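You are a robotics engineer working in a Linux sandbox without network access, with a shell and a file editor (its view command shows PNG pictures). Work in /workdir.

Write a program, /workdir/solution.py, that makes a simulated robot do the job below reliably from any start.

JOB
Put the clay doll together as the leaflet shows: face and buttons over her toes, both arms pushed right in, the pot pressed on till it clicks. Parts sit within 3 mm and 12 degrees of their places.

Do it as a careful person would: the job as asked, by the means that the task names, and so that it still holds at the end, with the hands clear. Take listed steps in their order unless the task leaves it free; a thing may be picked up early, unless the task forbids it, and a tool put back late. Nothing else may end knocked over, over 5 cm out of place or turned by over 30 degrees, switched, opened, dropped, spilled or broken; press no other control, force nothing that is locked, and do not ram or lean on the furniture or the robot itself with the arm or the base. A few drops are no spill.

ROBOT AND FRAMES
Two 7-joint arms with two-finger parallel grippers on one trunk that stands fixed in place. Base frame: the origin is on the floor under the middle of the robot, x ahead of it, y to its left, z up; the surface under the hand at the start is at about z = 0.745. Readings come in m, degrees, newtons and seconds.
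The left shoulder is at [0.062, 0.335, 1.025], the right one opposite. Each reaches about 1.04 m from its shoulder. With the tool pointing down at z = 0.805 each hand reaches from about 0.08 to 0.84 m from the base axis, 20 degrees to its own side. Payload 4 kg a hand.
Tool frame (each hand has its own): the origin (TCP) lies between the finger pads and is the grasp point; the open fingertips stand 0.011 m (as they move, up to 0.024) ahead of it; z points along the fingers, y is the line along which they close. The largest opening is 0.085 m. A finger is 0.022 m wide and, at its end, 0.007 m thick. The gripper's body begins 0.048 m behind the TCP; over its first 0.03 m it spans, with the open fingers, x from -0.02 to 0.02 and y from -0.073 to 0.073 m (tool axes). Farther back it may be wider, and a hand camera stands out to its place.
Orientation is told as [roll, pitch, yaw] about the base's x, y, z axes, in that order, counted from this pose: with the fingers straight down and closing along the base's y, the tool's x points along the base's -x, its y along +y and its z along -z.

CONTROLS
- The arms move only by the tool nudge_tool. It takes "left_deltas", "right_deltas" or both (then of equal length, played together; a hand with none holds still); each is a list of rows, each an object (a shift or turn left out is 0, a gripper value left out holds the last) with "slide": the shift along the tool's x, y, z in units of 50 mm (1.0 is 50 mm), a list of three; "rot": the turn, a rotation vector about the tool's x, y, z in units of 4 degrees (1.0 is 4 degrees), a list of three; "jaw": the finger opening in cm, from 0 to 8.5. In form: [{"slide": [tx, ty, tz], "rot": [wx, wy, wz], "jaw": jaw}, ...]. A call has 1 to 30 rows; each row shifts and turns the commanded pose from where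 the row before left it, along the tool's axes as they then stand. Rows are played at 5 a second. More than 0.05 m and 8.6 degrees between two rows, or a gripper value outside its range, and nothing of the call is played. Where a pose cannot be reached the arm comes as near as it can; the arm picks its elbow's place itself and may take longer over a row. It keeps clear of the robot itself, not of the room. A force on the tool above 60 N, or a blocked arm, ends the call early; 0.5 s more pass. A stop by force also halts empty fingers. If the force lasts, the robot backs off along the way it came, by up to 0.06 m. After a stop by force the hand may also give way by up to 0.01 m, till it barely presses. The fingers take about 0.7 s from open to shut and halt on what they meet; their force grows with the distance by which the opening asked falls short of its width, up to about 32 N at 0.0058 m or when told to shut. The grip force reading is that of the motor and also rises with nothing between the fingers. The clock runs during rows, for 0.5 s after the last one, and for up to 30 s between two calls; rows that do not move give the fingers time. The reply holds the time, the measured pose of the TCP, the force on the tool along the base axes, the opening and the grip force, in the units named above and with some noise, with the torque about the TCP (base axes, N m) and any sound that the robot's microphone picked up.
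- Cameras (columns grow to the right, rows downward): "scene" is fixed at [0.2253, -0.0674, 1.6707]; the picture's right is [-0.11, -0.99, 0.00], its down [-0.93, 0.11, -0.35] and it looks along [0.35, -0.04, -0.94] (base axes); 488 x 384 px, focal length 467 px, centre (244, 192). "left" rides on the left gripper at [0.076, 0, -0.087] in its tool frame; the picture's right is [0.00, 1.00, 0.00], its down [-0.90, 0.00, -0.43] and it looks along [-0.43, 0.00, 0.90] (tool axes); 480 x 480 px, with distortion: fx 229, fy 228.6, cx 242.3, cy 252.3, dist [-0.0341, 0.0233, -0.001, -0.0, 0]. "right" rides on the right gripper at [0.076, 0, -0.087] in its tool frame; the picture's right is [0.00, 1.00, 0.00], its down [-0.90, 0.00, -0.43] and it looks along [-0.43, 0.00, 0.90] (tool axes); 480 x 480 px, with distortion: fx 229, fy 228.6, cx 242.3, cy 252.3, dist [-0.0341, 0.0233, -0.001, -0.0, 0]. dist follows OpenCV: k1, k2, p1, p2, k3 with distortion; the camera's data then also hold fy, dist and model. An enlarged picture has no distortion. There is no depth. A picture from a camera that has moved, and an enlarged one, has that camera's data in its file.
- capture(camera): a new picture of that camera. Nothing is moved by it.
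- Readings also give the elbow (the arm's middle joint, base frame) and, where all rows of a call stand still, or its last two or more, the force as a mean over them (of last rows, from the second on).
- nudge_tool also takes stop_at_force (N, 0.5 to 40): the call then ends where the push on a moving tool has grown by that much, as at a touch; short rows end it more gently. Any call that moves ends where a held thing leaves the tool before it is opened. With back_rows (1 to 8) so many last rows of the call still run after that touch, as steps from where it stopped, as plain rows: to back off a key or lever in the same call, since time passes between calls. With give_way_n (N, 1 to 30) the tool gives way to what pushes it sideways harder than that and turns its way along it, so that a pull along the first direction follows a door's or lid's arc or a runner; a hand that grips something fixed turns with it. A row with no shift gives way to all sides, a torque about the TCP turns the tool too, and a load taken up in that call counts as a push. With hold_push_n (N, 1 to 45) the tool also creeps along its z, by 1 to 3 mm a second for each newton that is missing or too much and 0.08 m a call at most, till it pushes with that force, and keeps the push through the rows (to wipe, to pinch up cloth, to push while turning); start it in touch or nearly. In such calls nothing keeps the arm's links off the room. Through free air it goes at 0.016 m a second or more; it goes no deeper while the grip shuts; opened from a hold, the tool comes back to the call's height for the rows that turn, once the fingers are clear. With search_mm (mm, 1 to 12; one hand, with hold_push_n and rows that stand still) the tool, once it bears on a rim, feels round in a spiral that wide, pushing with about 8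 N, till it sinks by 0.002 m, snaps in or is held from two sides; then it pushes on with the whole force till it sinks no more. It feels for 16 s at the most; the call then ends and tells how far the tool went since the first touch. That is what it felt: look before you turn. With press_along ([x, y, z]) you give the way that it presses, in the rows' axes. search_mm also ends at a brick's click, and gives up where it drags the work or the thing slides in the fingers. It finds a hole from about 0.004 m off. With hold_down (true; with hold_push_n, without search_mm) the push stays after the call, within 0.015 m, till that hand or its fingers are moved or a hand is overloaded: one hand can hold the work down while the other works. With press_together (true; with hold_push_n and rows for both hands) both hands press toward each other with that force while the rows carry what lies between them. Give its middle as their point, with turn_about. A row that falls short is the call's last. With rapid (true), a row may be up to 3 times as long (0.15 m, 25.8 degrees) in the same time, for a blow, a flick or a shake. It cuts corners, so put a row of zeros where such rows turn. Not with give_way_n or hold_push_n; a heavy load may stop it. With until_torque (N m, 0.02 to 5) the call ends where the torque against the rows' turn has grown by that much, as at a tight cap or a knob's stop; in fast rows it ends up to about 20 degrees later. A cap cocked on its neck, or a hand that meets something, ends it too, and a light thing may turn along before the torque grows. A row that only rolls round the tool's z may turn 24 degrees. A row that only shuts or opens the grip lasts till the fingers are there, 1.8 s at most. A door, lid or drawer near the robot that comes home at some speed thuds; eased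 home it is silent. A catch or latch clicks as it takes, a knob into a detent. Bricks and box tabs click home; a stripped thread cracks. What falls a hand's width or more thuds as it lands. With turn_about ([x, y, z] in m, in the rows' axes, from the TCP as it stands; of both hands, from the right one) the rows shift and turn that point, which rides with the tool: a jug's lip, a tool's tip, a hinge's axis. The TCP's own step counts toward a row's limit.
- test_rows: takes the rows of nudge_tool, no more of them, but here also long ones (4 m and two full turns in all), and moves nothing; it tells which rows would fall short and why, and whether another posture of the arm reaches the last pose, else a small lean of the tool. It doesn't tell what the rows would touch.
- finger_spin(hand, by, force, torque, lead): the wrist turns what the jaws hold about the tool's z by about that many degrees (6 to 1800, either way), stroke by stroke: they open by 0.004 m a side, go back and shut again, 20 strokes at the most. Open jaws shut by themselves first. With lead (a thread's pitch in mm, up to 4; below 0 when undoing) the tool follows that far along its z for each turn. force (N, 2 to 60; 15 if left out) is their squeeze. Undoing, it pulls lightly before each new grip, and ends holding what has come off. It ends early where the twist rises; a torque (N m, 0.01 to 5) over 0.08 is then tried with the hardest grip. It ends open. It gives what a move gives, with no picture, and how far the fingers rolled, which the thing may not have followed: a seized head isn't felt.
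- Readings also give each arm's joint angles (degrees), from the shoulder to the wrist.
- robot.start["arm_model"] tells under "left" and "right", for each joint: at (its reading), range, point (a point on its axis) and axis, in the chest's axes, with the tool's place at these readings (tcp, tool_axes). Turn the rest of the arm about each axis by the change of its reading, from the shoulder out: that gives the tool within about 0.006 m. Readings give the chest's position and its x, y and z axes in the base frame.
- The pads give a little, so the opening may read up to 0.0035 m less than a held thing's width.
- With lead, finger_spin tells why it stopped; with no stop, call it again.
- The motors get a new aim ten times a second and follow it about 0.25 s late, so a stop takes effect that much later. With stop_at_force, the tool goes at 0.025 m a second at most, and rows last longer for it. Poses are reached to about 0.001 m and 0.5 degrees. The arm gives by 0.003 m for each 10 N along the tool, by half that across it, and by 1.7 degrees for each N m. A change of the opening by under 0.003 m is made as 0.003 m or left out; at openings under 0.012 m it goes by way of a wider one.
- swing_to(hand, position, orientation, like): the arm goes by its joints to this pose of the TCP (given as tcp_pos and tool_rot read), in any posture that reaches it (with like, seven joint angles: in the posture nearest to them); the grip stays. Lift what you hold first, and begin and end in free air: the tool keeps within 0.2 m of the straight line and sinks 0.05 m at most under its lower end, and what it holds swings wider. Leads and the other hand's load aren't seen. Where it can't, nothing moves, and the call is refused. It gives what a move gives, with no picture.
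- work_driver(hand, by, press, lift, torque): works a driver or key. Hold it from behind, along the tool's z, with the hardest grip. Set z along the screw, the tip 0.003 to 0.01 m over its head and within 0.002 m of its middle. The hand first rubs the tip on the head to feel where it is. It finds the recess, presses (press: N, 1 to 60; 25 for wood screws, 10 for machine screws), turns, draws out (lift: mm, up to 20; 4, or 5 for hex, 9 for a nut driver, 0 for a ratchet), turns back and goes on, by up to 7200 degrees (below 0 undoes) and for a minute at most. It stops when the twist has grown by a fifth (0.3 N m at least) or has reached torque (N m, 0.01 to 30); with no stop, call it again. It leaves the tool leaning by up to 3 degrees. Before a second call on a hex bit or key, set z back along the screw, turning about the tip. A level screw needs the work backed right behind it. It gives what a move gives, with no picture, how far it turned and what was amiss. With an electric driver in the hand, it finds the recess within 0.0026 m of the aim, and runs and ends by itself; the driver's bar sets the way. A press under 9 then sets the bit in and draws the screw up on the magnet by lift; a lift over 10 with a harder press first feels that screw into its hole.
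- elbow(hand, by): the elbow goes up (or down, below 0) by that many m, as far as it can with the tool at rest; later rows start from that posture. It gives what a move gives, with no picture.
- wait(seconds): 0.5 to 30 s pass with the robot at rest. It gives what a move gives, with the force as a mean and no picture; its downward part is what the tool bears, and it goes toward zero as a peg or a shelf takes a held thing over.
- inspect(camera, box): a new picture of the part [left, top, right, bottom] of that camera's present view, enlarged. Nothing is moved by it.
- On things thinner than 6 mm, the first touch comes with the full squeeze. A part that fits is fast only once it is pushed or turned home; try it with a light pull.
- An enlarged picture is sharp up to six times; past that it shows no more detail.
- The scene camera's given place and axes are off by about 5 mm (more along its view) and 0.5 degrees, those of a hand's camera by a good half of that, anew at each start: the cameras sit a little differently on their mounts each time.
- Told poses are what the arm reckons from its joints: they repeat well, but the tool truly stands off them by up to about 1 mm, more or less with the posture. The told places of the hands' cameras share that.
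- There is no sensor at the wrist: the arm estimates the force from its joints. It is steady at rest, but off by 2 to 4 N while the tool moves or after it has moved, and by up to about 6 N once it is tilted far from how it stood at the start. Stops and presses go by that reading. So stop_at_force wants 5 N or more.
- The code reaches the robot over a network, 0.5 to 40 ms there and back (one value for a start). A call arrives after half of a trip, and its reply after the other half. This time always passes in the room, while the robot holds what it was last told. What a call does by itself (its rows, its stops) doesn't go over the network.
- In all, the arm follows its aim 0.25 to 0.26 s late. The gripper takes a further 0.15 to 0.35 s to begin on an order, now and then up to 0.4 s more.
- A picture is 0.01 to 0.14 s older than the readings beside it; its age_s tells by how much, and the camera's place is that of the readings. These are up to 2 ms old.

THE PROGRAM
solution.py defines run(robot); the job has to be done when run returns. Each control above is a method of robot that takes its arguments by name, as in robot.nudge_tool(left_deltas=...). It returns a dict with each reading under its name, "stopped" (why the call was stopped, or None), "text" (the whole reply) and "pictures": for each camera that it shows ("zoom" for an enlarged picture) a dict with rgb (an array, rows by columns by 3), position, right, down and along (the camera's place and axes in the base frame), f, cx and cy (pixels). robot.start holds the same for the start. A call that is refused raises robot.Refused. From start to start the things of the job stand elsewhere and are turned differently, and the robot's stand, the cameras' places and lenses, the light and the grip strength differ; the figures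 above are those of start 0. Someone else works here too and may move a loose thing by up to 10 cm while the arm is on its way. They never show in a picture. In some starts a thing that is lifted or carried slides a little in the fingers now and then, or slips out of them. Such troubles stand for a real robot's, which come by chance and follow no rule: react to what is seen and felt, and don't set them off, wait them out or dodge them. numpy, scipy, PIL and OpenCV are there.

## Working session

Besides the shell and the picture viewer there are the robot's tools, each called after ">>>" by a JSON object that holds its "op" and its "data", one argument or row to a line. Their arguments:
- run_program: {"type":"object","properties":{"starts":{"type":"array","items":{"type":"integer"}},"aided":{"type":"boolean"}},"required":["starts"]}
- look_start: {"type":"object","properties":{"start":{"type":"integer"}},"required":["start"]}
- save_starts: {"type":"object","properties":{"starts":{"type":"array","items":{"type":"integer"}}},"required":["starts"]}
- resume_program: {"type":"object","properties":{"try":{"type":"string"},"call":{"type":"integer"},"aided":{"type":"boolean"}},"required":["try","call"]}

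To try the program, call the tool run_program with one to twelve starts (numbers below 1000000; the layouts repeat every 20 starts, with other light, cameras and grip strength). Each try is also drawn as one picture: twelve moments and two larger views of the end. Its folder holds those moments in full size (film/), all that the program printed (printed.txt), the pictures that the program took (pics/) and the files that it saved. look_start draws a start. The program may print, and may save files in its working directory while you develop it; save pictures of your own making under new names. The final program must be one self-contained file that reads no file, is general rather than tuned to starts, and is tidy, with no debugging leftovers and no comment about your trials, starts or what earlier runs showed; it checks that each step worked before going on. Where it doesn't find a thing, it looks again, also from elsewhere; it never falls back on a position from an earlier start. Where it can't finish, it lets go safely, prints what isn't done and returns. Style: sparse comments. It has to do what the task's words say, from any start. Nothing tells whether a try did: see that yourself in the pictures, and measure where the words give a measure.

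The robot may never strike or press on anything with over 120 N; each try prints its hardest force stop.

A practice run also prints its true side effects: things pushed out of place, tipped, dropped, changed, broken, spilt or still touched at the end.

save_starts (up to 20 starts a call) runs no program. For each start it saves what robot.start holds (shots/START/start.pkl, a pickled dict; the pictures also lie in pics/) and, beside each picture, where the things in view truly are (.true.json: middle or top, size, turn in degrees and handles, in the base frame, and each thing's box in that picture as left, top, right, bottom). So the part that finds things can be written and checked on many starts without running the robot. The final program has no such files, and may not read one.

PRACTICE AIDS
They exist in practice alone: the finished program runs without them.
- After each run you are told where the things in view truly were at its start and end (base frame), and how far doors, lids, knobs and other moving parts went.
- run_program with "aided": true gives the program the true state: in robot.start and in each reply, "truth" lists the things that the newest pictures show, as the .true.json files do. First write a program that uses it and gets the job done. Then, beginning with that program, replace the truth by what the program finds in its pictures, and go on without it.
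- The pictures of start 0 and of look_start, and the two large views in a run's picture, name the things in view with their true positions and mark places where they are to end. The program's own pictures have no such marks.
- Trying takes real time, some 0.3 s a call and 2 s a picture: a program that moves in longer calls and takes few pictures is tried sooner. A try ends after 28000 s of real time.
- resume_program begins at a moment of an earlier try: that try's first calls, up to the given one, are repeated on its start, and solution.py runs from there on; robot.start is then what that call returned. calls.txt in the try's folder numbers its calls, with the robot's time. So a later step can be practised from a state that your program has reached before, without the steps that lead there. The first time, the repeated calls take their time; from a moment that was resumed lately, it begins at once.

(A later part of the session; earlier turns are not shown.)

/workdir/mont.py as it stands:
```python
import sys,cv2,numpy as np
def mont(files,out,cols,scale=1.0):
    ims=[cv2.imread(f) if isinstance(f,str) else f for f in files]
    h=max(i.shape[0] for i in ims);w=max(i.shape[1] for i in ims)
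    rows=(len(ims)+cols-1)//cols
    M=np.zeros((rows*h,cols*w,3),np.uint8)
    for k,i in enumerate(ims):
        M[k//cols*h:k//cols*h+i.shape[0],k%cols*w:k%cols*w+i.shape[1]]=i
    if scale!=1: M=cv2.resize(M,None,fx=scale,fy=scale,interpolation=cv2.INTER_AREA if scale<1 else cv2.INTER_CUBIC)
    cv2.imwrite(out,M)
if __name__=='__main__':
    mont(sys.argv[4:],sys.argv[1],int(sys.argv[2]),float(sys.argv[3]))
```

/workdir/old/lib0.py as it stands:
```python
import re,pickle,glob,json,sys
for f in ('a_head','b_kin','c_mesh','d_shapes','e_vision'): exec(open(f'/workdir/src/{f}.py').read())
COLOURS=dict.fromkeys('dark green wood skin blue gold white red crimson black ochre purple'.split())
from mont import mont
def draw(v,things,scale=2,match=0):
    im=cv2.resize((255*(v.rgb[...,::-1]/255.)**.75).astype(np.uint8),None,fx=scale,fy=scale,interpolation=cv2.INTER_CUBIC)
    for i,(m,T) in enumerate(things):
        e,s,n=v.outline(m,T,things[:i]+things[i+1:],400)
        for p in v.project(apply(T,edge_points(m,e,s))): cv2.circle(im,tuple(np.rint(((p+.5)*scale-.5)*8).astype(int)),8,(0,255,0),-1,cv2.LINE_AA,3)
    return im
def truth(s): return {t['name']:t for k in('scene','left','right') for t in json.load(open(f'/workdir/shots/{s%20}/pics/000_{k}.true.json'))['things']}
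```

```bash
cd /workdir && cat src/j_fit.py; cat dbg.py; cat lib0.py; cat tb lg build.sh
```

```text
# ---------------------------------------------------------------- putting parts on

HARDEST_PUSH = 42


class Squeeze:
    """Both hands close in on the doll from her sides. They share the way as given, so that she stays where she is."""

    def __init__(self, job, shares, lifts=0):
        self.job, self.shares = job, np.array(shares) / sum(shares)
        self.inward = np.array([-arm.side * job.bodice.T[:3, 1] for arm in job.arms])
        self.start = self.tips + np.outer(lifts, EZ)
        self.unloaded = [shifted(arm.aim, -tip) for arm, tip in zip(job.arms, self.tips)]

    @property
    def tips(self):
        return np.array([apply(arm.tool, 20 * MM * EZ) for arm in self.job.arms])

    @property
    def gain(self):
        return ((self.tips - self.start) * self.inward).sum()

    @property
    def push(self):
        return (np.array([arm.free_force - arm.force for arm in self.job.arms]) * self.inward).sum() / 2

    def play(self, plans):
        arms = self.job.arms
        reply = self.job.call("nudge_tool", **{f"{arm.name}_deltas": arm.rows(plan) for arm, plan in zip(arms, plans)})
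        try:
            arms[0].check(reply, plans[0][-1])
        finally:
            arms[1].check(reply, plans[1][-1])

    def close_in(self, way, wiggle=0):
        plans, misses = [], self.start + self.gain * self.shares[:, None] * self.inward - self.tips
        for arm, miss, inward, share in zip(self.job.arms, misses, self.inward, self.shares):
            goal = shifted(arm.aim, miss / 2 + way * inward)
            plans.append([shifted(goal, share * wiggle * turn(inward, a) @ EZ) for a in range(0, 360, 72) if wiggle] + [goal])
        self.play(plans)

    def ease_off(self):
        for left in (3, 2, 1):
            self.play([[shifted(arm.aim, (shifted(T, tip) - arm.aim)[:3, 3] / left)]
                       for arm, T, tip in zip(self.job.arms, self.unloaded, self.tips)])


class Fitting:
    """One hand puts the part that it holds on the doll. The other one watches, and holds the doll where needed."""

    def __init__(self, job, arm):
        self.job, self.arm, self.helper, self.part = job, arm, job.other(arm), arm.load
        self.entry = self.part.depth + 4 * MM
        self.side_views, self.own_views, self.braced = [], [], False
        self.free_force = arm.free_force

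    @property
    def outward(self):
        return self.job.seat(self.part)[:3, :3] @ self.part.outward

    @property
    def mouth(self):
        """Points around the place where the part first meets the doll."""
        return apply(self.job.seat(self.part), (self.part.depth - PEG) * self.part.outward + 12 * MM * directions(20))

    def station(self, out):
        """The tool's pose when the part is so far out of its seat."""
        return shifted(self.job.seat(self.part), out * self.outward) @ self.arm.grip

    def beside(self):
        """The tool's pose short of the entry, with the part out of its camera's way to the doll."""
        T = self.station(self.entry + 6 * MM)
        back = T[:3, :3] @ (self.arm.mount[:3, 3] - 0.05 * EZ)
        return shifted(T, unit(back * [1, 1, 0]) * (min(self.part.mesh.radius, 0.03) + 0.025))

    def measure(self):
        """Finds the part and the doll in both hands' pictures."""
        job, part = self.job, self.part
        now = [hand.look(np.vstack([part.points, self.mouth])).of([part]) for hand in (self.arm, self.helper)]
        now[1].T = self.side_views[0].T
        follow(now, part)
        self.fit_views([view.of(job.doll, [part]) for view in now], (1.5, 0.6, 0.3))
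        if not present(now, part):
            raise Trouble(f"the {part.name} has slid in the fingers")
        self.arm.hold(part)
        return now

    def fit_views(self, now, reaches):
        pivot = pose(self.mouth.mean(0))
        plays = [Play([self.part], 2, 5, pose(self.part.centre)), Play(self.side_views + now[1:], 1.5, 0.2, pivot),
                 Play(self.own_views + now[:1], 0, 0.1, pivot), *self.job.doll_plays()]
        fit(self.own_views + self.side_views + now, plays, reaches)

    def line_up(self):
        job, arm, helper, outward = self.job, self.arm, self.helper, self.outward
        arm.grip = job.facing(arm, self.part, arm.grip[None])[0]
        sight = unit(self.mouth.mean(0) - apply(self.station(self.entry), arm.mount[:3, 3]))
        helper.open(0.085)
        job.take_view(helper, self.mouth, lambda rays: 10 * (rays @ outward + 0.15) ** 2 + 6 * (rays @ sight) ** 2,
                      [self.station(self.entry), self.station(0), self.beside()])
        self.side_views = [job.check_doll(helper), helper.look(self.mouth, 15 * MM).of(job.doll)]
        job.travel(arm, self.beside())
        self.own_views = [job.whole_doll(arm), arm.look(self.mouth, 15 * MM).of(job.doll)]
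        self.fit_views([], (4, 2, 1, 0.5))
        self.measure()
        if job.lowest(arm) is None:
            raise Trouble(f"the {self.part.name} has turned in the fingers")
        arm.move(self.station(self.entry + 6 * MM), 0.01)
        self.centre()

    def centre(self):
        self.arm.move(self.station(self.entry), 2 * MM, pause=2)
        for _ in range(3):
            meant = self.station(self.entry)
            self.arm.settle(meant, 0.4 * MM, 2)
            self.measure()
            distance, angle = gap(meant, self.station(self.entry))
            if distance < 0.7 * MM and angle < 2:
                before = self.arm.force
                self.arm.settle(self.station(self.entry), 0.3 * MM, 3)
                self.free_force = (before + self.arm.force) / 2
                return
        raise Trouble(f"the {self.part.name} won't line up")

    @property
    def push(self):
        return (self.arm.force - self.free_force) @ self.outward

    @property
    def out(self):
        return (self.arm.tool - self.station(0))[:3, 3] @ self.outward

    def step(self, way, offset=0, steering=0.5):
        """Goes in by a way, steering the tool's reading onto the part's line."""
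        arm, outward = self.arm, self.outward
        miss = (self.station(self.out) - arm.tool)[:3, 3] + offset
        arm.move(shifted(arm.aim, steering * miss - way * outward), 4 * MM)

    def advance(self, end, step, offset=0):
        """Goes in till the part is so far out of its seat. False where it is held back."""
        for _ in range(60):
            if self.out < end + 0.5 * MM:
                return True
            self.step(min(self.out - end, step), offset)
            if self.push > 5:
                break
        return False

    def thread(self):
        """Lowers the part over the rod. Where it catches on the square shoulder, it is tried a little aside."""
        shoulder, end = ROD_SHOULDER - self.part.place[2], self.job.lowest(self.arm) or 8 * MM
        for k in range(12):
            offset = turn(EZ, 137.5 * k) @ EX * 0.3 * MM * np.sqrt(k)
            if self.advance(shoulder - 5 * MM, 1.2 * MM, offset):
                self.advance(end, 8 * MM, offset)
            if self.out < end + 1.5 * MM:
                return
            self.step(-5 * MM, offset)
        raise Trouble(f"the {self.part.name} catches on the rod")

    def press(self):
        """Pushes the pot on till it clicks, and eases off."""
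        self.advance(self.part.depth - 4 * MM, MM)
        clicks = self.job.clicks
        for _ in range(30):
            if self.job.clicks > clicks or self.push > HARDEST_PUSH:
                break
            self.step(MM, steering=0)
        self.step(MM, steering=0)
        for _ in range(6):
            if self.push > 2:
                self.step(-0.45 * MM * self.push, steering=0)

    def start_peg(self):
        """Works an arm's peg into its socket as far as the grip on the smooth clay bears."""
        def slip():
            held = self.part.T
            follow([self.arm.look(self.part.points).of([self.part])], self.part, 2)
            return (self.part.T - held)[:3, 3] @ self.outward

        holding = np.array([arm is self.arm for arm in self.job.arms])
        squeeze, before = Squeeze(self.job, holding, 0.5 * MM * holding), slip()
        for _ in range(15):
            squeeze.close_in(1.5 * MM, 2 * MM * (squeeze.push > 6 and squeeze.gain < 3 * MM))
            if squeeze.push > 14 or squeeze.gain > PEG:
                break
        squeeze.ease_off()
        if squeeze.gain + before - slip() < 1.8 * MM:
            raise Trouble(f"the {self.part.name}'s peg won't go in")

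    def brace(self):
        """The helper takes the bodice by its front and back."""
        job, helper = self.job, self.helper
        grips, widths, risks = job.bodice.grips
        k = np.flatnonzero(np.abs(grips[:, 0, 1]) > 0.9)
        tools, width = job.bodice.T @ grips[k], widths[k[0]]
        pushing = apply(self.station(-2 * MM), gripper(self.arm.opening).cloud)
        costs = job.grip_costs(helper, job.obstacles([job.bodice], self.arm, [pushing]), tools, widths[k], 0 * EZ)
        if np.isinf(costs).all():
            raise Trouble("there is no way to hold the doll")
        job.come_to_doll(helper, tools[(costs + risks[k]).argmin()], width + SLACK)
        self.braced = True
        helper.shut()

    def carry_out(self):
        self.line_up()
        try:
            if self.part.side:
                self.advance(PEG - 1.5 * MM, MM)
                self.brace()
                self.start_peg()
            elif self.part.snaps:
                self.press()
            else:
                self.thread()
            self.job.let_go(self.arm)
        finally:
            if self.arm.load:
                self.arm.move(self.station(self.entry + 6 * MM), 4 * MM)
            if self.braced:
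                self.job.let_go(self.helper)


class Job(Handler):
    def come_to_doll(self, arm, T, opening):
        """Takes a hand to a pose at the doll, as its own camera sees her."""
        arm.open(opening)
        self.travel(arm, backed(T, STANDOFF))
        view = arm.look(self.bodice.points, 25 * MM).of(self.doll)
        told = view.T
        fit([view], [Play([view], 1.5, 0)], (4, 2, 1, 0.5))
        if np.mean([agreement([view], thing) for thing in self.doll[1:6:2]]) < 0.35:
            self.plinth.lost = True
            raise Trouble("the doll isn't where it was")
        arm.move(told @ inv(view.T) @ T, 6 * MM)
        arm.settle(arm.aim, 0.3 * MM, 3)
        arm.free_force = arm.force

    def press_arms(self):
        """Presses both arms home. One hand holds the raised limb behind the shoulder, the other pushes with shut fingers."""
        outs = [max(self.misfit(part)[0], 0.5 * MM) for part in self.parts[-2:]]
        at_doll = []
        try:
            for arm, part, (out, up), opening in zip(self.arms, self.parts[-2:], ((12.5, 2), (13, 7.5)), (0.02, 0)):
                ball = apply(part.T, 6 * MM * part.outward)
                grip = pose(((out - 6) * part.outward + up * EZ) * MM, aim(-90 * part.side, 77, True))
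                self.come_to_doll(arm, backed(pose(ball, self.bodice.T[:3, :3]) @ grip, fingertip(5 * MM)), opening)
                at_doll.append(arm)
            self.arms[0].shut()
            squeeze, gains = Squeeze(self, np.add(outs, [0, 1.5 * MM])), []
            for _ in range(35):
                squeeze.close_in(1.8 * MM)
                gains.append(squeeze.gain)
                stalled = len(gains) > 3 and gains[-1] - gains[-4] < 0.5 * MM and gains[-1] > sum(outs)
                if squeeze.push > (28 if stalled else HARDEST_PUSH) or gains[-1] > sum(outs) + 8 * MM:
                    break
            squeeze.ease_off()
        finally:
            for arm in at_doll[::-1]:
                self.let_go(arm)

    def put_on(self, part):
        """One attempt to get a part on the doll, from wherever it is."""
        if self.plinth.lost:
            self.find_doll()
        if part.lost:
            self.park(*self.arms)
            self.check_seat(self.free_hand(self.plinth.centre), part)
        if part in self.doll:
            return
        if part.lost:
            self.find(part)
        arm = next((arm for arm in self.arms if arm.load), None) or self.pick(part)
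        self.check_load(arm)
        for _ in range(3):
            if self.lowest(arm) is None:
                self.hand_over(arm)
                arm = self.other(arm)
        if self.lowest(arm) is None:
            self.put_down(arm)
            raise Trouble(f"no grip on the {part.name} leads to the doll")
        Fitting(self, arm).carry_out()
        self.park(arm)
        self.check_seat(self.other(arm), part)
        if part not in self.doll:
            raise Trouble(f"the {part.name} isn't on the doll")

    def finish(self):
        """One attempt to get both arms right in, with the pot still in its place."""
        for part in self.parts[-3:]:
            insist(self.put_on, part)
        self.press_arms()
        self.park(*self.arms)
        loose = [part.name for part in self.parts[-3:] if not self.check_seat(self.free_hand(self.plinth.centre), part)]
        if loose:
            raise Trouble(f"not right home: {', '.join(loose)}")

    def assemble(self):
        insist(self.survey, tries=3)
        for part in self.parts:
            insist(self.put_on, part)
        insist(self.finish, tries=4)

    def stand_clear(self):
        for arm in sorted(self.arms, key=lambda arm: arm.load is not None):
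            with suppress(Trouble):
                if arm.load:
                    self.put_down(arm)
                self.park(arm)


def insist(step, *arguments, tries=8):
    for _ in range(tries - 1):
        try:
            return step(*arguments)
        except Trouble as trouble:
            print(f"Trying again: {trouble}.")
    return step(*arguments)


def run(robot):
    job = Job(robot)
    try:
        job.assemble()
        print("The doll is together.")
    except Trouble as trouble:
        missing = [part.name for part in job.parts if part not in job.doll]
        print(f"Not done: {', '.join(missing) or 'pressing the arms right in'} ({trouble}).")
    finally:
        job.stand_clear()

# ---- development only
import time,pickle,traceback,sys
np.set_printoptions(precision=2,suppress=True,linewidth=200)
D=dict(cell=None,n=0,calls=0,verbose=0,pics=1,truth={})
def log(*a): print(f"[{D['calls']} {D['cell'].readings['time']:.0f}s]",*a,flush=True)
def ypr(T): return Rotation.from_matrix(T[:3,:3]).as_euler('xyz',degrees=True)
def draw(v):
    im=(255*(v.rgb[...,::-1]/255.)**.75).astype(np.uint8).copy()
    for g in v.groups:
      for t in g:
        for p,o in zip(v.project(v.outline(t)[0]),v.support(t)): cv2.circle(im,tuple(np.rint(p*8).astype(int)),6,(0,255,0) if o else (255,255,0),-1,cv2.LINE_AA,3)
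    return im
def shot(views,tag):
    if not D['pics']: return
    ims=[cv2.resize(draw(v),(480,480)) for v in views];cols=min(len(ims),6);ims+=[ims[0]*0]*(-len(ims)%cols)
    cv2.imwrite(f"d{D['calls']:04d}_{D['n']:03d}_{tag.replace(' ','_')}.jpg",np.vstack([np.hstack(ims[k:k+cols]) for k in range(0,len(ims),cols)]));D['n']+=1
def tru(t):
    for n,x in D['truth'].items():
        if n.endswith(t.name): return f"TRUE d{(t.centre-x['centre'])*1000} yaw {x['yaw']+90} tilt {x['tilt']}"
    return ''
def desc(t): return f"{t.name} {t.T[:3,3]*1000} {ypr(t.T)} {tru(t)}"
def wrap(owner,name,after=None,before=None):
    f=owner[name] if isinstance(owner,dict) else getattr(owner,name)
    def g(*a,**k):
        if before: before(*a,**k)
        try: r=f(*a,**k)
        except Trouble as e:
            if not hasattr(e,'told'): e.told=1;log('TROUBLE in',name,':',e);D['args']=[x for x in a if isinstance(x,np.ndarray)];save_state(D['cell'],'')
            raise
        if after: after(r,*a,**k)
        return r
    if isinstance(owner,dict): owner[name]=g
    else: setattr(owner,name,g)
wrap(Cell,'__init__',lambda r,s,*a:D.update(cell=s))
def _call(r,s,c,**k):
    D['calls']+=1
    for t in r.get('truth') or []: D['truth'][t['name']]=t
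    ex={k:v for k,v in r.items() if k=='heard' or 'reach' in k or k=='stopped' and v}
    if ex: log('  !',c,ex)
wrap(Cell,'call',_call)
def _play(r,a,poses,jaw=None):
    if D['verbose'] or np.abs(a.force).max()>9 and sys._getframe(3).f_code.co_name not in('step','close_in') or sys._getframe(3).f_code.co_name=='draw_out' and np.abs(a.force).max()>4.5: log('   ',a.name[0],sys._getframe(2).f_code.co_name,len(poses),a.tool[:3,3]*1000,'off',(a.tool[:3,3]-a.aim[:3,3])*1000,f'{gap(a.tool,a.aim)[1]:.1f}','F',a.force,'w',a.opening)
wrap(Arm,'play',_play)
def _travel(r,s,a,goal):
    q=a.chain.postures(goal[None]);z=goal[:3,2]
    if D['verbose']>=0: log('  travel',a.name,goal[:3,3]*1000,f'az {np.degrees(np.arctan2(z[1],z[0])):.0f} tilt {np.degrees(np.arccos(-z[2])):.0f} cam {goal[2,0]:.1f}',np.degrees(a.joints).round(),np.degrees(q[0][0]-a.joints).round(),q[1])
wrap(Cell,'travel',_travel)
wrap(Cell,'take_view')
def _present(r,views,t):
    log('present' if r else 'ABSENT',f'{agreement(views,t):.2f} {colouring(views,t):.2f}',desc(t));shot(views,t.name)
wrap(globals(),'present',_present)
wrap(globals(),'sightings',lambda r,t,views,l:(log('sightings',t.name,np.array(r)*1000),shot(views,'over')))
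wrap(Lookout,'calibrate',lambda r,s,a:(log('trim',a.name,a.trim[:3,3]*1000,ypr(a.trim),np.array([agreement([v],g[0]) for v in r for g in v.groups])),shot(r,'fingers')))
wrap(Lookout,'inspect_kit',lambda r,s,f:[log('trim',a.name,a.trim[:3,3]*1000,ypr(a.trim)) for a in s.arms]+[log(desc(t)) for t in s.known()])
wrap(Lookout,'find_leaflet',lambda r,s,views:(log(desc(s.board),desc(s.leaflet)),shot([v.of([s.leaflet],[s.board]) for v in views],'leaflet')))
def _rel(now,f,*k):
    s=f.job;p=f.part;R=inv(s.seat(p))@p.T;views=f.own_views+f.side_views+now
    log('  REL',R[:3,3]*1000,ypr(R),'doll',ypr(s.plinth.T)[2].round(1),tru(s.plinth));shot(views,'rel')
wrap(Fitting,'measure',_rel)
def _step(r,f,way,offset=0,steering=0):
    a=f.arm;m=(a.tool-f.station(f.out))[:3,3]*1000;x=''
    if f.part.side and D['truth']:
        b,p=D['truth']['doll bodice'],D['truth'][f.part.name];x=f"bod {(b['centre']-f.job.parts[2].centre)*1000} t{b['tilt']} rel {np.subtract(p['centre'],b['centre'])*1000} H {f.helper.force} tilt {p['tilt']} yaw {p['yaw']-b['yaw']:.0f} w {a.opening*1000:.1f} by {(b['centre']-f.job.parts[2].centre)[1]*1000:.0f}"
    log(f'   out {f.out*1000:.1f} push {f.push:.1f} miss',m.round(1),f'{gap(a.tool,f.station(0))[1]:.1f} F',a.force,x)
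wrap(Fitting,'step',_step)
def _close(r,q,way,wiggle=0):
    j=q.job;x='';T=D['truth']
    if T:
        b=T['doll bodice'];x=f"t{b['tilt']} y{b['yaw']+90:.0f} "+' '.join(f"{np.subtract(T[n]['centre'],b['centre'])*1000} t{T[n]['tilt']} y{T[n]['yaw']-b['yaw']:.0f}" for n in('raised arm','lowered arm') if np.linalg.norm(np.subtract(T[n]['centre'],b['centre']))<.07)
    log(f"   gain {q.gain*1000:.1f} push {q.push:.1f}{'~' if wiggle else ''}",*((q.tips-q.start)*1000).round(1),*[f'{a.opening*1000:.1f}' for a in j.arms],x)
wrap(Squeeze,'close_in',_close)
wrap(globals(),'agreement',lambda r,views,t:sys._getframe(3).f_code.co_name=='come_to_doll' and (log('  come',t.name,round(r,2)),t.name=='head' and shot(views,'come')))
def _grasp(s,a,p,g,w,play):
    z=(p.T@g)[:3,2];log('GRASP',p.name,a.name,f'az {np.degrees(np.arctan2(z[1],z[0])):.0f} tilt {np.degrees(np.arccos(-z[2])):.0f}','axis',g[:3,1],'centre in tool',apply(inv(g),p.mesh.centre)*1000)
wrap(Handler,'grasp',lambda r,s,a,*k:log('  shut',a.opening,a.force),_grasp)
import glob,os
def save_state(j,tag):
    st=dict(start=j.robot.start,readings={k:v for k,v in j.readings.items() if k!='pictures'},things={t.name:(t.T,t.lost) for t in (j.board,j.leaflet,j.plinth,*j.parts)},
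      doll=[t.name for t in j.doll],arms=[(a.aim,a.trim,a.gains,a.load and a.load.name,a.grip) for a in j.arms],calls=D['calls'],truth=D['truth'],args=D.get('args'))
    pickle.dump(st,open(f"state_{D['calls']}.pkl",'wb'));tag and log('=== SAVED',tag)
class Proxy:
    def __init__(s,r,start): s.r,s.start=r,start
    def __getattr__(s,k): return getattr(s.r,k)
def restore(st,robot):
    j=Job0(Proxy(robot,st['start']));j.readings.update(st['readings']);by={t.name:t for t in (j.board,j.leaflet,j.plinth,*j.parts)}
    for n,(T,l) in st['things'].items(): by[n].T,by[n].lost=T,l
    j.doll=[by[n] for n in st['doll']]
    for a,(a.aim,a.trim,a.gains,l,a.grip) in zip(j.arms,st['arms']): a.load=by.get(l)
    D.update(calls=st['calls'],truth=st['truth']);j.survey=lambda:None
    return j
wrap(Job,'survey',lambda r,j:save_state(j,'survey'))
wrap(Job,'put_on',lambda r,j,p:D.get('saved')==D['calls'] or (save_state(j,p.name),D.update(saved=D['calls'])))
Job0=Job
def Job(robot):
    s=robot.start
    if s['time']<1: return Job0(robot)
    for f in sorted(glob.glob('/workdir/runs/*/state_*.pkl'),key=os.path.getmtime)[::-1]:
        st=pickle.load(open(f,'rb'));r=st['readings']
        if abs(r['time']-s['time'])<3 and all(np.abs(np.subtract(r[h+'_joint angles'],s[h+'_joint angles'])).max()<0.5 for h in HANDS):
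            print('restored',f);return restore(st,robot)
    raise SystemExit('no state')
wrap(Lookout,'check_seat',lambda r,s,a,p:log('SEAT',p.name,r,np.array(s.misfit(p))*[1000,1000,1]))
for n in('put_down','hand_over','find','find_doll'): wrap(Job0,n,None,lambda *a,n=n:log('>>>',n.upper()))
wrap(Job0,'put_on');wrap(Fitting,'carry_out')
wrap(Fitting,'brace',lambda r,f:log('  braced',f.helper.opening,f.helper.force,f.arm.force))
run0=run
def run(robot):
    t=time.time();out=sys.stdout;sys.stdout=open('log.txt','w')
    try: run0(robot)
    except Exception: traceback.print_exc(file=sys.stdout);raise
    finally:
        sys.stdout.close();sys.stdout=out
        print(' | '.join(l.strip()[:70].replace('Trying again: ','') for l in open('log.txt') if l[0] not in '[ ')[-500:],f'{time.time()-t:.0f}s')
import re,pickle,glob,json,sys,time
for f in sorted(glob.glob('/workdir/src/*.py')): exec(compile(open(f).read(),f,'exec'))
from mont import mont
np.set_printoptions(precision=2,suppress=True,linewidth=200)
def draw(v,scale=1):
    im=cv2.resize((255*(v.rgb[...,::-1]/255.)**.75).astype(np.uint8),None,fx=scale,fy=scale,interpolation=cv2.INTER_CUBIC)
    for g in v.groups:
      for t in g:
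        P=v.outline(t)[0];ok=v.support(t)
        for p,o in zip(v.project(P),ok): cv2.circle(im,tuple(np.rint(((p+.5)*scale-.5)*8).astype(int)),7,(0,255,0) if o else (255,255,0),-1,cv2.LINE_AA,3)
    return im
def truth(s): return {t['name']:t for k in('scene','left','right') for t in json.load(open(f'/workdir/shots/{s%20}/pics/000_{k}.true.json'))['things']}
class FakeRobot:
    class Refused(Exception): pass
def load(f):
    st=pickle.load(open(glob.glob('/workdir/runs/'+f)[0],'rb'));r=FakeRobot();r.start=st['start']
    j=Job(r);j.readings.update(st['readings']);by={t.name:t for t in (j.board,j.leaflet,j.plinth,*j.parts)}
    for n,(T,l) in st['things'].items(): by[n].T,by[n].lost=T,l
    j.doll=[by[n] for n in st['doll']]
    for a,(a.aim,a.trim,a.gains,l,a.grip) in zip(j.arms,st['arms']): a.load=by.get(l)
    j.args=st.get('args')
    return j
def azt(T): z=T[:3,2];return f'az {np.degrees(np.arctan2(z[1],z[0])):.0f} tilt {np.degrees(np.arccos(-z[2])):.0f} cam {T[2,0]:.1f}'
#!/bin/bash
# tr run [n before] [n after] [k-th trouble]: log around a trouble
/workdir/lg $1 0 9999 "${5:-zzzz}" | sed -E 's/bod.* t([0-9]) rel/t\1 rel/' | grep -v "^Trying" > /tmp/l.txt; n=$(grep -n TROUBLE /tmp/l.txt | sed -n "${4:-1}p" | cut -d: -f1); sed -n "$((n>${2:-8}?n-${2:-8}:1)),$((n+${3:-4}))p" /tmp/l.txt
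#!/bin/bash
# lg run first last [exclude-regex]
f=$(ls -d /workdir/runs/$1* | head -1)/log.txt
awk -v a=$2 -v b=$3 '{n=substr($1,2)+0; if($1!~/^\[/) n=m; m=n; if(n>=a&&n<=b)print}' $f | grep -v -E "${4:-zzzz}" | sed -E 's/ +/ /g; s/\[ /[/g; s/ \]/]/g; s/TRUE //' | cut -c1-170
#!/bin/bash
# build.sh [extra files]: solution.py = src/*.py + extras (none = final)
cd /workdir; cat src/*.py "$@" > solution.py; python3 -m py_compile solution.py; wc -l solution.py
```

```bash
cd /workdir && cat src/e_vision.py
```

```text
# ---------------------------------------------------------------- vision

def camera_pose(picture):
    axes = np.stack([picture["right"], picture["down"], picture["along"]], 1)
    return pose(picture["position"], Rotation.from_matrix(axes).as_matrix())


def lookup(image, xy):
    """Interpolated values of an image at points (..., 2); 0 outside of it."""
    flat = np.asarray(xy, np.float32).reshape(-1, 2)
    padded = np.resize(flat, (-(-len(flat) // 1024), 1024, 2))
    values = cv2.remap(image, padded, None, cv2.INTER_LINEAR).reshape(padded.size // 2, -1)[:len(flat)]
    return values.reshape(xy.shape[:-1] + image.shape[2:])


class View:
    """An undistorted picture with its camera's pose."""

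    def __init__(self, picture, T, gains=1, screens=()):
        self.T, self.gains, self.screens = T, gains, list(screens)
        self.f, self.c = picture["f"], np.array([picture["cx"], picture["cy"]]) - 0.5
        self.rgb = np.ascontiguousarray(picture["rgb"], np.uint8)
        if picture.get("dist") is not None:
            K = np.array([[self.f, 0, self.c[0]], [0, self.f, self.c[1]], [0, 0, 1]])
            lens = K * [1, picture["fy"] / self.f, 1]
            self.rgb = cv2.undistort(self.rgb, lens, np.array(picture["dist"], float), None, K)
        self.size = np.array(self.rgb.shape[1::-1])
        self.groups = []

    def reduced(self, by):
        rgb = cv2.resize(self.rgb, None, fx=1 / by, fy=1 / by, interpolation=cv2.INTER_AREA)
        cx, cy = (self.c + 0.5) / by
        return View({"rgb": rgb, "f": self.f / by, "cx": cx, "cy": cy}, self.T, self.gains, self.screens)

    def of(self, *groups):
        """Sets what is to be fitted in this view: lists of things that are matched together."""
        self.groups = [list(group) for group in groups]
        return self

    @cached_property
    def grain(self):
        tone = np.sqrt(cv2.GaussianBlur(self.rgb.astype(np.float32), (0, 0), 1.0) + 6)
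        gx, gy = cv2.Scharr(tone, -1, 1, 0) / 32, cv2.Scharr(tone, -1, 0, 1) / 32
        return np.dstack([(gx * gx - gy * gy).sum(2), 2 * (gx * gy).sum(2)])

    @cached_property
    def likeness(self):
        """For each colour a picture that goes from -1 (unlike it) to 1."""
        r, g, b = (cv2.GaussianBlur(self.rgb, (0, 0), 0.8) * self.gains + 3).astype(np.float32).transpose(2, 0, 1)
        chroma, brightness = 3 * (r - g + 1j * (g - b)) / (r + g + b), np.maximum(np.maximum(r, g), b) / 255
        maps = []
        for first, last, width, (low, high) in COLOURS.values():
            way = complex(*last) - complex(*first)
            d = (chroma - complex(*first)) / way
            like = np.exp(-0.5 * (np.abs(d - d.real.clip(0, 1)) * abs(way) / width) ** 2)
            lit = (0.5 + 8 * np.minimum(brightness - low, high - brightness)).clip(0, 1)
            maps.append(2.2 * lit * like / (like + 0.1) - 1)
        return np.array(maps, np.float32)

    def project(self, points):
        p = (points - self.T[:3, 3]) @ self.T[:3, :3]
        return self.f * p[..., :2] / np.maximum(p[..., 2:], 1e-3) + self.c

    def rays(self, pixels):
        d = (np.asarray(pixels, float) - self.c) / self.f
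        return unit(np.concatenate([d, np.ones_like(d[..., :1])], -1) @ self.T[:3, :3].T)

    def on_level(self, pixels, z):
        d = self.rays(pixels)
        return self.T[:3, 3] + d * (z - self.T[2, 3]) / np.minimum(d[..., 2:], -1e-3)

    def inside(self, pixels, border=4):
        return ((pixels > border) & (pixels < self.size - 1 - border)).all(-1)

    def hidden(self, points):
        """Which points are hidden: by the fitted things as they stand now, by all else as it stood at the time."""
        fitted = [thing for group in self.groups for thing in group]
        hidden = np.zeros(len(points), bool)
        for thing, T in [*((thing, thing.T) for thing in fitted), *(s for s in self.screens if s[0] not in fitted)]:
            back = inv(T)
            hidden[~hidden] = thing.mesh.hides(apply(back, self.T[:3, 3]), apply(back, points[~hidden]))
        return hidden

    def unexplained(self, sought):
        """1 where the picture shows nothing known but the bare board or table, else 0."""
        mask = np.ones(self.rgb.shape[:2], np.uint8)
        for thing, T in self.screens:
            if thing is not sought:
                mesh = thing.mesh
                corners = apply(T, mesh.vertices)[mesh.quads[mesh.colours != list(COLOURS).index("purple")]]
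                ahead = ((corners - self.T[:3, 3]) @ self.T[:3, 2] > 0.02).all(1)
                for quad in np.rint(self.project(corners[ahead])).astype(np.int32):
                    cv2.fillConvexPoly(mask, quad, 0)
        return cv2.erode(mask, None).astype(np.float32)

    def edginess(self, pixels, normals):
        """How steeply the picture changes along the normals, and not across them."""
        g = lookup(self.grain, pixels)
        nx, ny = normals[..., 0], normals[..., 1]
        along = g[..., 0] * (nx * nx - ny * ny) + g[..., 1] * 2 * nx * ny
        return np.sqrt(np.maximum(0, 3 * along - 2 * np.hypot(g[..., 0], g[..., 1])))

    def outline(self, thing, count=320):
        """Visible points on a thing's outlines and creases, and their normals in the picture."""
        mesh, T = thing.mesh, thing.T
        eye = apply(inv(T), self.T[:3, 3])
        facing = (((eye - mesh.middles) * mesh.normals).sum(1) > 0)[mesh.flanks]
        edges = np.flatnonzero((facing[:, 0] != facing[:, 1]) | (mesh.sharp & facing[:, 0]))
        ends = self.project(apply(T, mesh.vertices))[mesh.edges[edges]]
        lengths = np.minimum(np.linalg.norm(ends[:, 1] - ends[:, 0], axis=1), 3000)
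        marks = np.arange(1, lengths.sum(), 2.5)
        k = np.searchsorted(np.cumsum(lengths), marks).clip(0, len(lengths) - 1)
        share = (1 - (np.cumsum(lengths)[k] - marks) / lengths[k])[:, None]
        corners = mesh.vertices[mesh.edges[edges[k]]]
        points = apply(T, corners[:, 0] * (1 - share) + corners[:, 1] * share)
        keep = np.flatnonzero(self.inside(self.project(points)))
        keep = keep[::max(1, len(keep) // count)]
        k, points = k[keep], points[keep]
        normals = unit(ends[k, 1] - ends[k, 0])[:, ::-1] * [-1, 1] * np.where(facing[edges[k], :1], 1, -1)
        seen = ~self.hidden(points + 0.08 * MM * normals @ self.T[:3, :2].T)
        return points[seen], normals[seen]

    def match(self, pixels, normals, reach):
        """Where an outline lies in the picture: first shifted as a whole, then point by point."""
        if reach > 3:
            steps = np.linspace(-reach, reach, 2 * int(min(reach / 1.4, 22)) + 1)
            shifts = np.stack(np.meshgrid(steps, steps), -1).reshape(-1, 1, 2)
            e = self.edginess(pixels[::2] + shifts, normals[::2])
            score = (e / (e + 0.15)).mean(1) * (1 - 0.15 * (shifts[:, 0] ** 2).sum(1) / reach ** 2)
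            pixels = pixels + shifts[score.argmax()]
        width = np.clip(reach / 2, 1.2, 4)
        offsets = np.arange(-20, 21) * 0.4
        line = pixels[:, None] + offsets[:, None] * normals[:, None]
        along = normals[:, None, ::-1] * [-1, 1]
        e = sum(self.edginess(line + t * along, normals[:, None]) for t in (-1.5, 0, 1.5)) / 3
        before, middle, after = e[:, :-2], e[:, 1:-1], e[:, 2:]
        strength = ((middle >= before) & (middle > after)) * middle ** 2 / (middle ** 2 + 0.1 ** 2)
        best = np.arange(len(e)), (strength * np.exp(-0.5 * (offsets[1:-1] / width) ** 2)).argmax(1)
        fine = 0.2 * (before[best] - after[best]) / np.minimum(before[best] + after[best] - 2 * middle[best], -1e-9)
        offset = offsets[1:-1][best[1]] + fine.clip(-0.2, 0.2)
        return pixels + offset[:, None] * normals, strength[best] * (np.abs(offset) < 2.5 * width)

    def support(self, thing):
        """For each visible point of a thing's outline, whether the picture has an edge there."""
        points, normals = self.outline(thing)
        if len(points) < 10:
            return np.zeros(0, bool)
        pixels = self.project(points)
        found, strength = self.match(pixels, normals, 3)
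        allowed = 0.8 + 0.1 * MM * self.f / np.linalg.norm(points - self.T[:3, 3], axis=1)
        return (np.linalg.norm(found - pixels, axis=1) < allowed) & (strength > 0.4)


def agreement(views, thing):
    """The share of a thing's outline that the pictures bear out."""
    support = np.concatenate([view.support(thing) for view in views])
    return support.sum() / max(len(support), 30)


def colouring(views, thing):
    """The share of a thing's visible surface that has its colour in the pictures."""
    points, colours, _, _ = thing.mesh.looks
    points, right = apply(thing.T, points + thing.mesh.centre), []
    for view in views:
        pixels = view.project(points)
        seen = view.inside(pixels) & ~view.hidden(points)
        column, row = np.rint(pixels[seen]).astype(int).T
        right.extend(view.likeness[colours[seen], row, column] > -0.5)
    return np.sum(right) / max(len(right), 10)


def present(views, thing):
    edges = agreement(views, thing)
    return edges > 0.35 and edges + 0.5 * colouring(views, thing) > 0.65


class Play:
    """How far some things or views may shift (mm) and turn (degrees) together: in a frame, or each in its own."""

    def __init__(self, members, mm, degrees, frame=None):
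        self.members, self.frame = list(members), frame
        self.spread = np.concatenate([np.ones(3) * mm * MM, np.radians(np.ones(3) * degrees)]) + 1e-7

    def slopes(self, member, points, gradients):
        if member not in self.members:
            return np.zeros((len(points), 6))
        F = member.T if self.frame is None else self.frame
        return np.hstack([gradients @ F[:3, :3], np.cross(points - F[:3, 3], gradients) @ F[:3, :3]])

    def move(self, step):
        for member in self.members:
            F = member.T if self.frame is None else self.frame
            T = F @ twist(step) @ inv(F) @ member.T
            member.T = pose(T[:3, 3], Rotation.from_matrix(T[:3, :3]).as_matrix())


def misfits(view, group, plays, reach):
    """For points of a group's outline: how the plays move them, their distance from an edge, its weight and noise."""
    outlines = [view.outline(thing) for thing in group]
    points, normals = (np.vstack(pieces) for pieces in zip(*outlines))
    if len(points) < 15:
        return None
    pixels = view.project(points)
    scale = (points - view.T[:3, 3]) @ view.T[:3, 2] / view.f
    found, strength = view.match(pixels, normals, reach / np.median(scale))
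    gradients = np.column_stack([normals, -((pixels - view.c) * normals).sum(1) / view.f]) @ view.T[:3, :3].T
    cuts = np.cumsum([len(outline[0]) for outline in outlines])[:-1]
    pieces = list(zip(group, np.split(points, cuts), np.split(gradients, cuts)))
    slopes = [np.vstack([play.slopes(*piece) for piece in pieces]) - play.slopes(view, points, gradients)
              for play in plays]
    return np.hstack(slopes), ((pixels - found) * normals).sum(1) * scale, strength, np.hypot(0.6 * scale, 0.06 * MM)


def fit(views, plays, reaches=(3, 1.5, 0.7, 0.3)):
    """Moves things and views within their plays till the outlines lie on edges; reaches (mm) say how far to look."""
    stiffness = np.concatenate([play.spread for play in plays]) ** -2.0
    moved = np.zeros(len(stiffness))
    for reach in np.array(reaches) * MM:
        rows = [row for view in views for group in view.groups if (row := misfits(view, group, plays, reach))]
        if not rows:
            return
        J, errors, strength, noise = (np.concatenate(column) for column in zip(*rows))
        step = np.zeros(len(moved))
        for k in range(7):
            width = np.maximum(noise, reach * 0.55 ** k)
            weights = 0.12 * strength / (width ** 2 + (errors + J @ step) ** 2) * np.sqrt(width / noise)
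            step = -np.linalg.solve(J.T @ (J * weights[:, None]) + np.diag(stiffness),
                                    J.T @ (errors * weights) + stiffness * moved)
        moved += step
        for play, part in zip(plays, step.reshape(-1, 6)):
            play.move(part)


def follow(views, thing, mm=3, degrees=8):
    """Refits a thing that may have moved a little, searching wider while that does better. False if it is gone."""
    start, results = thing.T, []
    small = [view.reduced(2).of([thing]) for view in views]
    for reaches in ((), (3, 2, 1), (8, 4, 2, 1.5, 1)):
        thing.T = start
        fit(small, [Play([thing], mm, degrees, pose(thing.centre))], reaches)
        fit(views, [Play([thing], np.divide(mm, 2), np.divide(degrees, 2), pose(thing.centre))], (1, 0.5, 0.3))
        results.append((agreement(views, thing) - 0.005 * len(reaches), thing.T))
        if results[-1][0] > 0.8:
            break
    thing.T = best_of(results)
    return present(views, thing)


def colour_scores(mesh, view, maps, R, centres):
    """For many poses of a mesh (axes and centre): the area that shows the right colour, less that which doesn't."""
    points, colours, sides, shown = mesh.looks
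    toward = np.einsum("ni,nij->nj", unit(view.T[:3, 3] - centres), R)
    blend = np.maximum(0, toward @ sides.T - 0.93)
    pixels = view.project(points @ R.transpose(0, 2, 1) + centres[:, None])
    column, row = np.rint(pixels).astype(int).clip(0, view.size - 1).transpose(2, 0, 1)
    return ((blend / blend.sum(1, keepdims=True)) @ shown * maps[colours, row, column]).sum(1) / shown.sum(1).mean()


def likely_poses(thing, views, centre, count):
    """Distinct poses near a place in which a thing's colours suit the pictures, with their scores."""
    rng = np.random.default_rng(0)
    maps = [np.minimum(view.likeness, 1.2 * view.unexplained(thing) - 0.2) for view in views]

    def scores(R, centres):
        return sum(colour_scores(thing.mesh, *pair, R, centres) for pair in zip(views, maps)) / len(views)

    for scatter, kept in ((8 * MM, 15), (0.7 * MM, 45)):
        R, centres = Rotation.random(2000, rng).as_matrix(), centre + scatter * rng.normal(size=(2000, 3))
        best = np.argsort(-scores(R, centres))[:kept]
        for size in 0.85 ** np.arange(12):
            steps = size * rng.normal(size=(kept * 16, 6)) * (np.arange(kept * 16) % 16 > 0)[:, None]
            R = Rotation.from_rotvec(0.2 * steps[:, 3:]).as_matrix() @ np.repeat(R[best], 16, 0)
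            centres = np.repeat(centres[best], 16, 0) + (MM + scatter / 4) * steps[:, :3]
            score = scores(R, centres)
            best = score.reshape(kept, 16).argmax(1) + 16 * np.arange(kept)
        centre = centres[score.argmax()]
    found = []
    for k in best[np.argsort(-score[best])]:
        T = pose(centres[k] - R[k] @ thing.mesh.centre, R[k])
        if all(gap(T, other)[1] > 14 for other, _ in found):
            found.append((T, score[k]))
    return found[:count]


def best_of(results):
    return max(results, key=lambda result: result[0])[1]


def recognise(thing, views, centre):
    """Sets a thing's pose from two close views of a place."""
    views = [view.of([thing]) for view in views]
    small = [view.reduced(2).of([thing]) for view in views]
    results = []
    for thing.T, colours in likely_poses(thing, small, centre, 8):
        fit(small, [Play([thing], 5, 30, pose(thing.centre))], (2, 1.5, 1, 1))
        fit(views, [Play([thing], 3, 10, pose(thing.centre))], (0.8, 0.5))
        results.append((agreement(views, thing) + 0.7 * colours, thing.T))
    thing.T = best_of(results)
    fit(views, [Play([thing], 3, 10, pose(thing.centre)), Play(views[1:], 0.5, 0)], (1.5, 0.5, 0.3))
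    T, results = thing.T, []
    for angle in range(0, 90, 5) if thing.turns == 4 else [0]:
        thing.T = T @ pose(R=turn(EZ, angle))
        fit(views, [Play([thing], 2, 5, pose(thing.centre))], (0.5, 0.3))
        results.append((agreement(views, thing), thing.T))
    thing.T = best_of(results)


def table_grid(spacing):
    return np.stack(np.meshgrid(np.arange(0.12, 1, spacing), np.arange(-0.7, 0.7, spacing), [0], indexing="ij"), -1)[:, :, 0]


def sightings(thing, views, board):
    """Places where a patch of the thing's size shows its colours, the likeliest first."""
    mesh, spacing = thing.mesh, 2.5 * MM
    _, colours, _, shown = mesh.looks
    shares = np.bincount(colours, shown.sum(0), len(COLOURS)) / shown.sum()
    radius = np.sqrt(shown.sum(1).mean() / np.pi) / spacing
    grid = table_grid(spacing) + (TABLE + BOARD[2] / 2 + min(np.ptp(mesh.vertices, axis=0).min() / 2, 15 * MM)) * EZ
    sums = 0
    for view in views:
        like = view.likeness[shares > 0.15].max(0).clip(0, 1)
        busy = (np.linalg.norm(view.grain, axis=2) > 0.1).astype(np.float32)
        layers = np.dstack([like, busy, np.ones_like(like)]) * view.unexplained(thing)[..., None]
        sums += lookup(layers, view.project(grid))

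    def mean(layer, width):
        blurred = cv2.GaussianBlur(sums, (0, 0), width * radius)
        return blurred[..., layer] / (blurred[..., 2] + 0.15)

    score = (mean(0, 0.5) - 1.4 * mean(0, 2)) * np.minimum(1, 8 * mean(1, 0.8))
    wide = np.ones((int(3 * radius),) * 2, np.uint8)
    too_large = cv2.morphologyEx((mean(0, 0.3) > 0.25).astype(np.uint8), cv2.MORPH_OPEN, wide)
    score *= 1 - 0.7 * cv2.dilate(too_large, wide)
    off_board = np.maximum(0, np.abs(apply(inv(board.T), grid)) - BOARD)[..., :2]
    score *= (score > 0.03) / (1 + (off_board ** 2).sum(2) / 0.08 ** 2)
    places = []
    while len(places) < 3 and score.max() > 0:
        places.append(grid.reshape(-1, 3)[score.argmax()])
        score[np.linalg.norm(grid - places[-1], axis=2) < mesh.radius + 15 * MM] = 0
    return places
```

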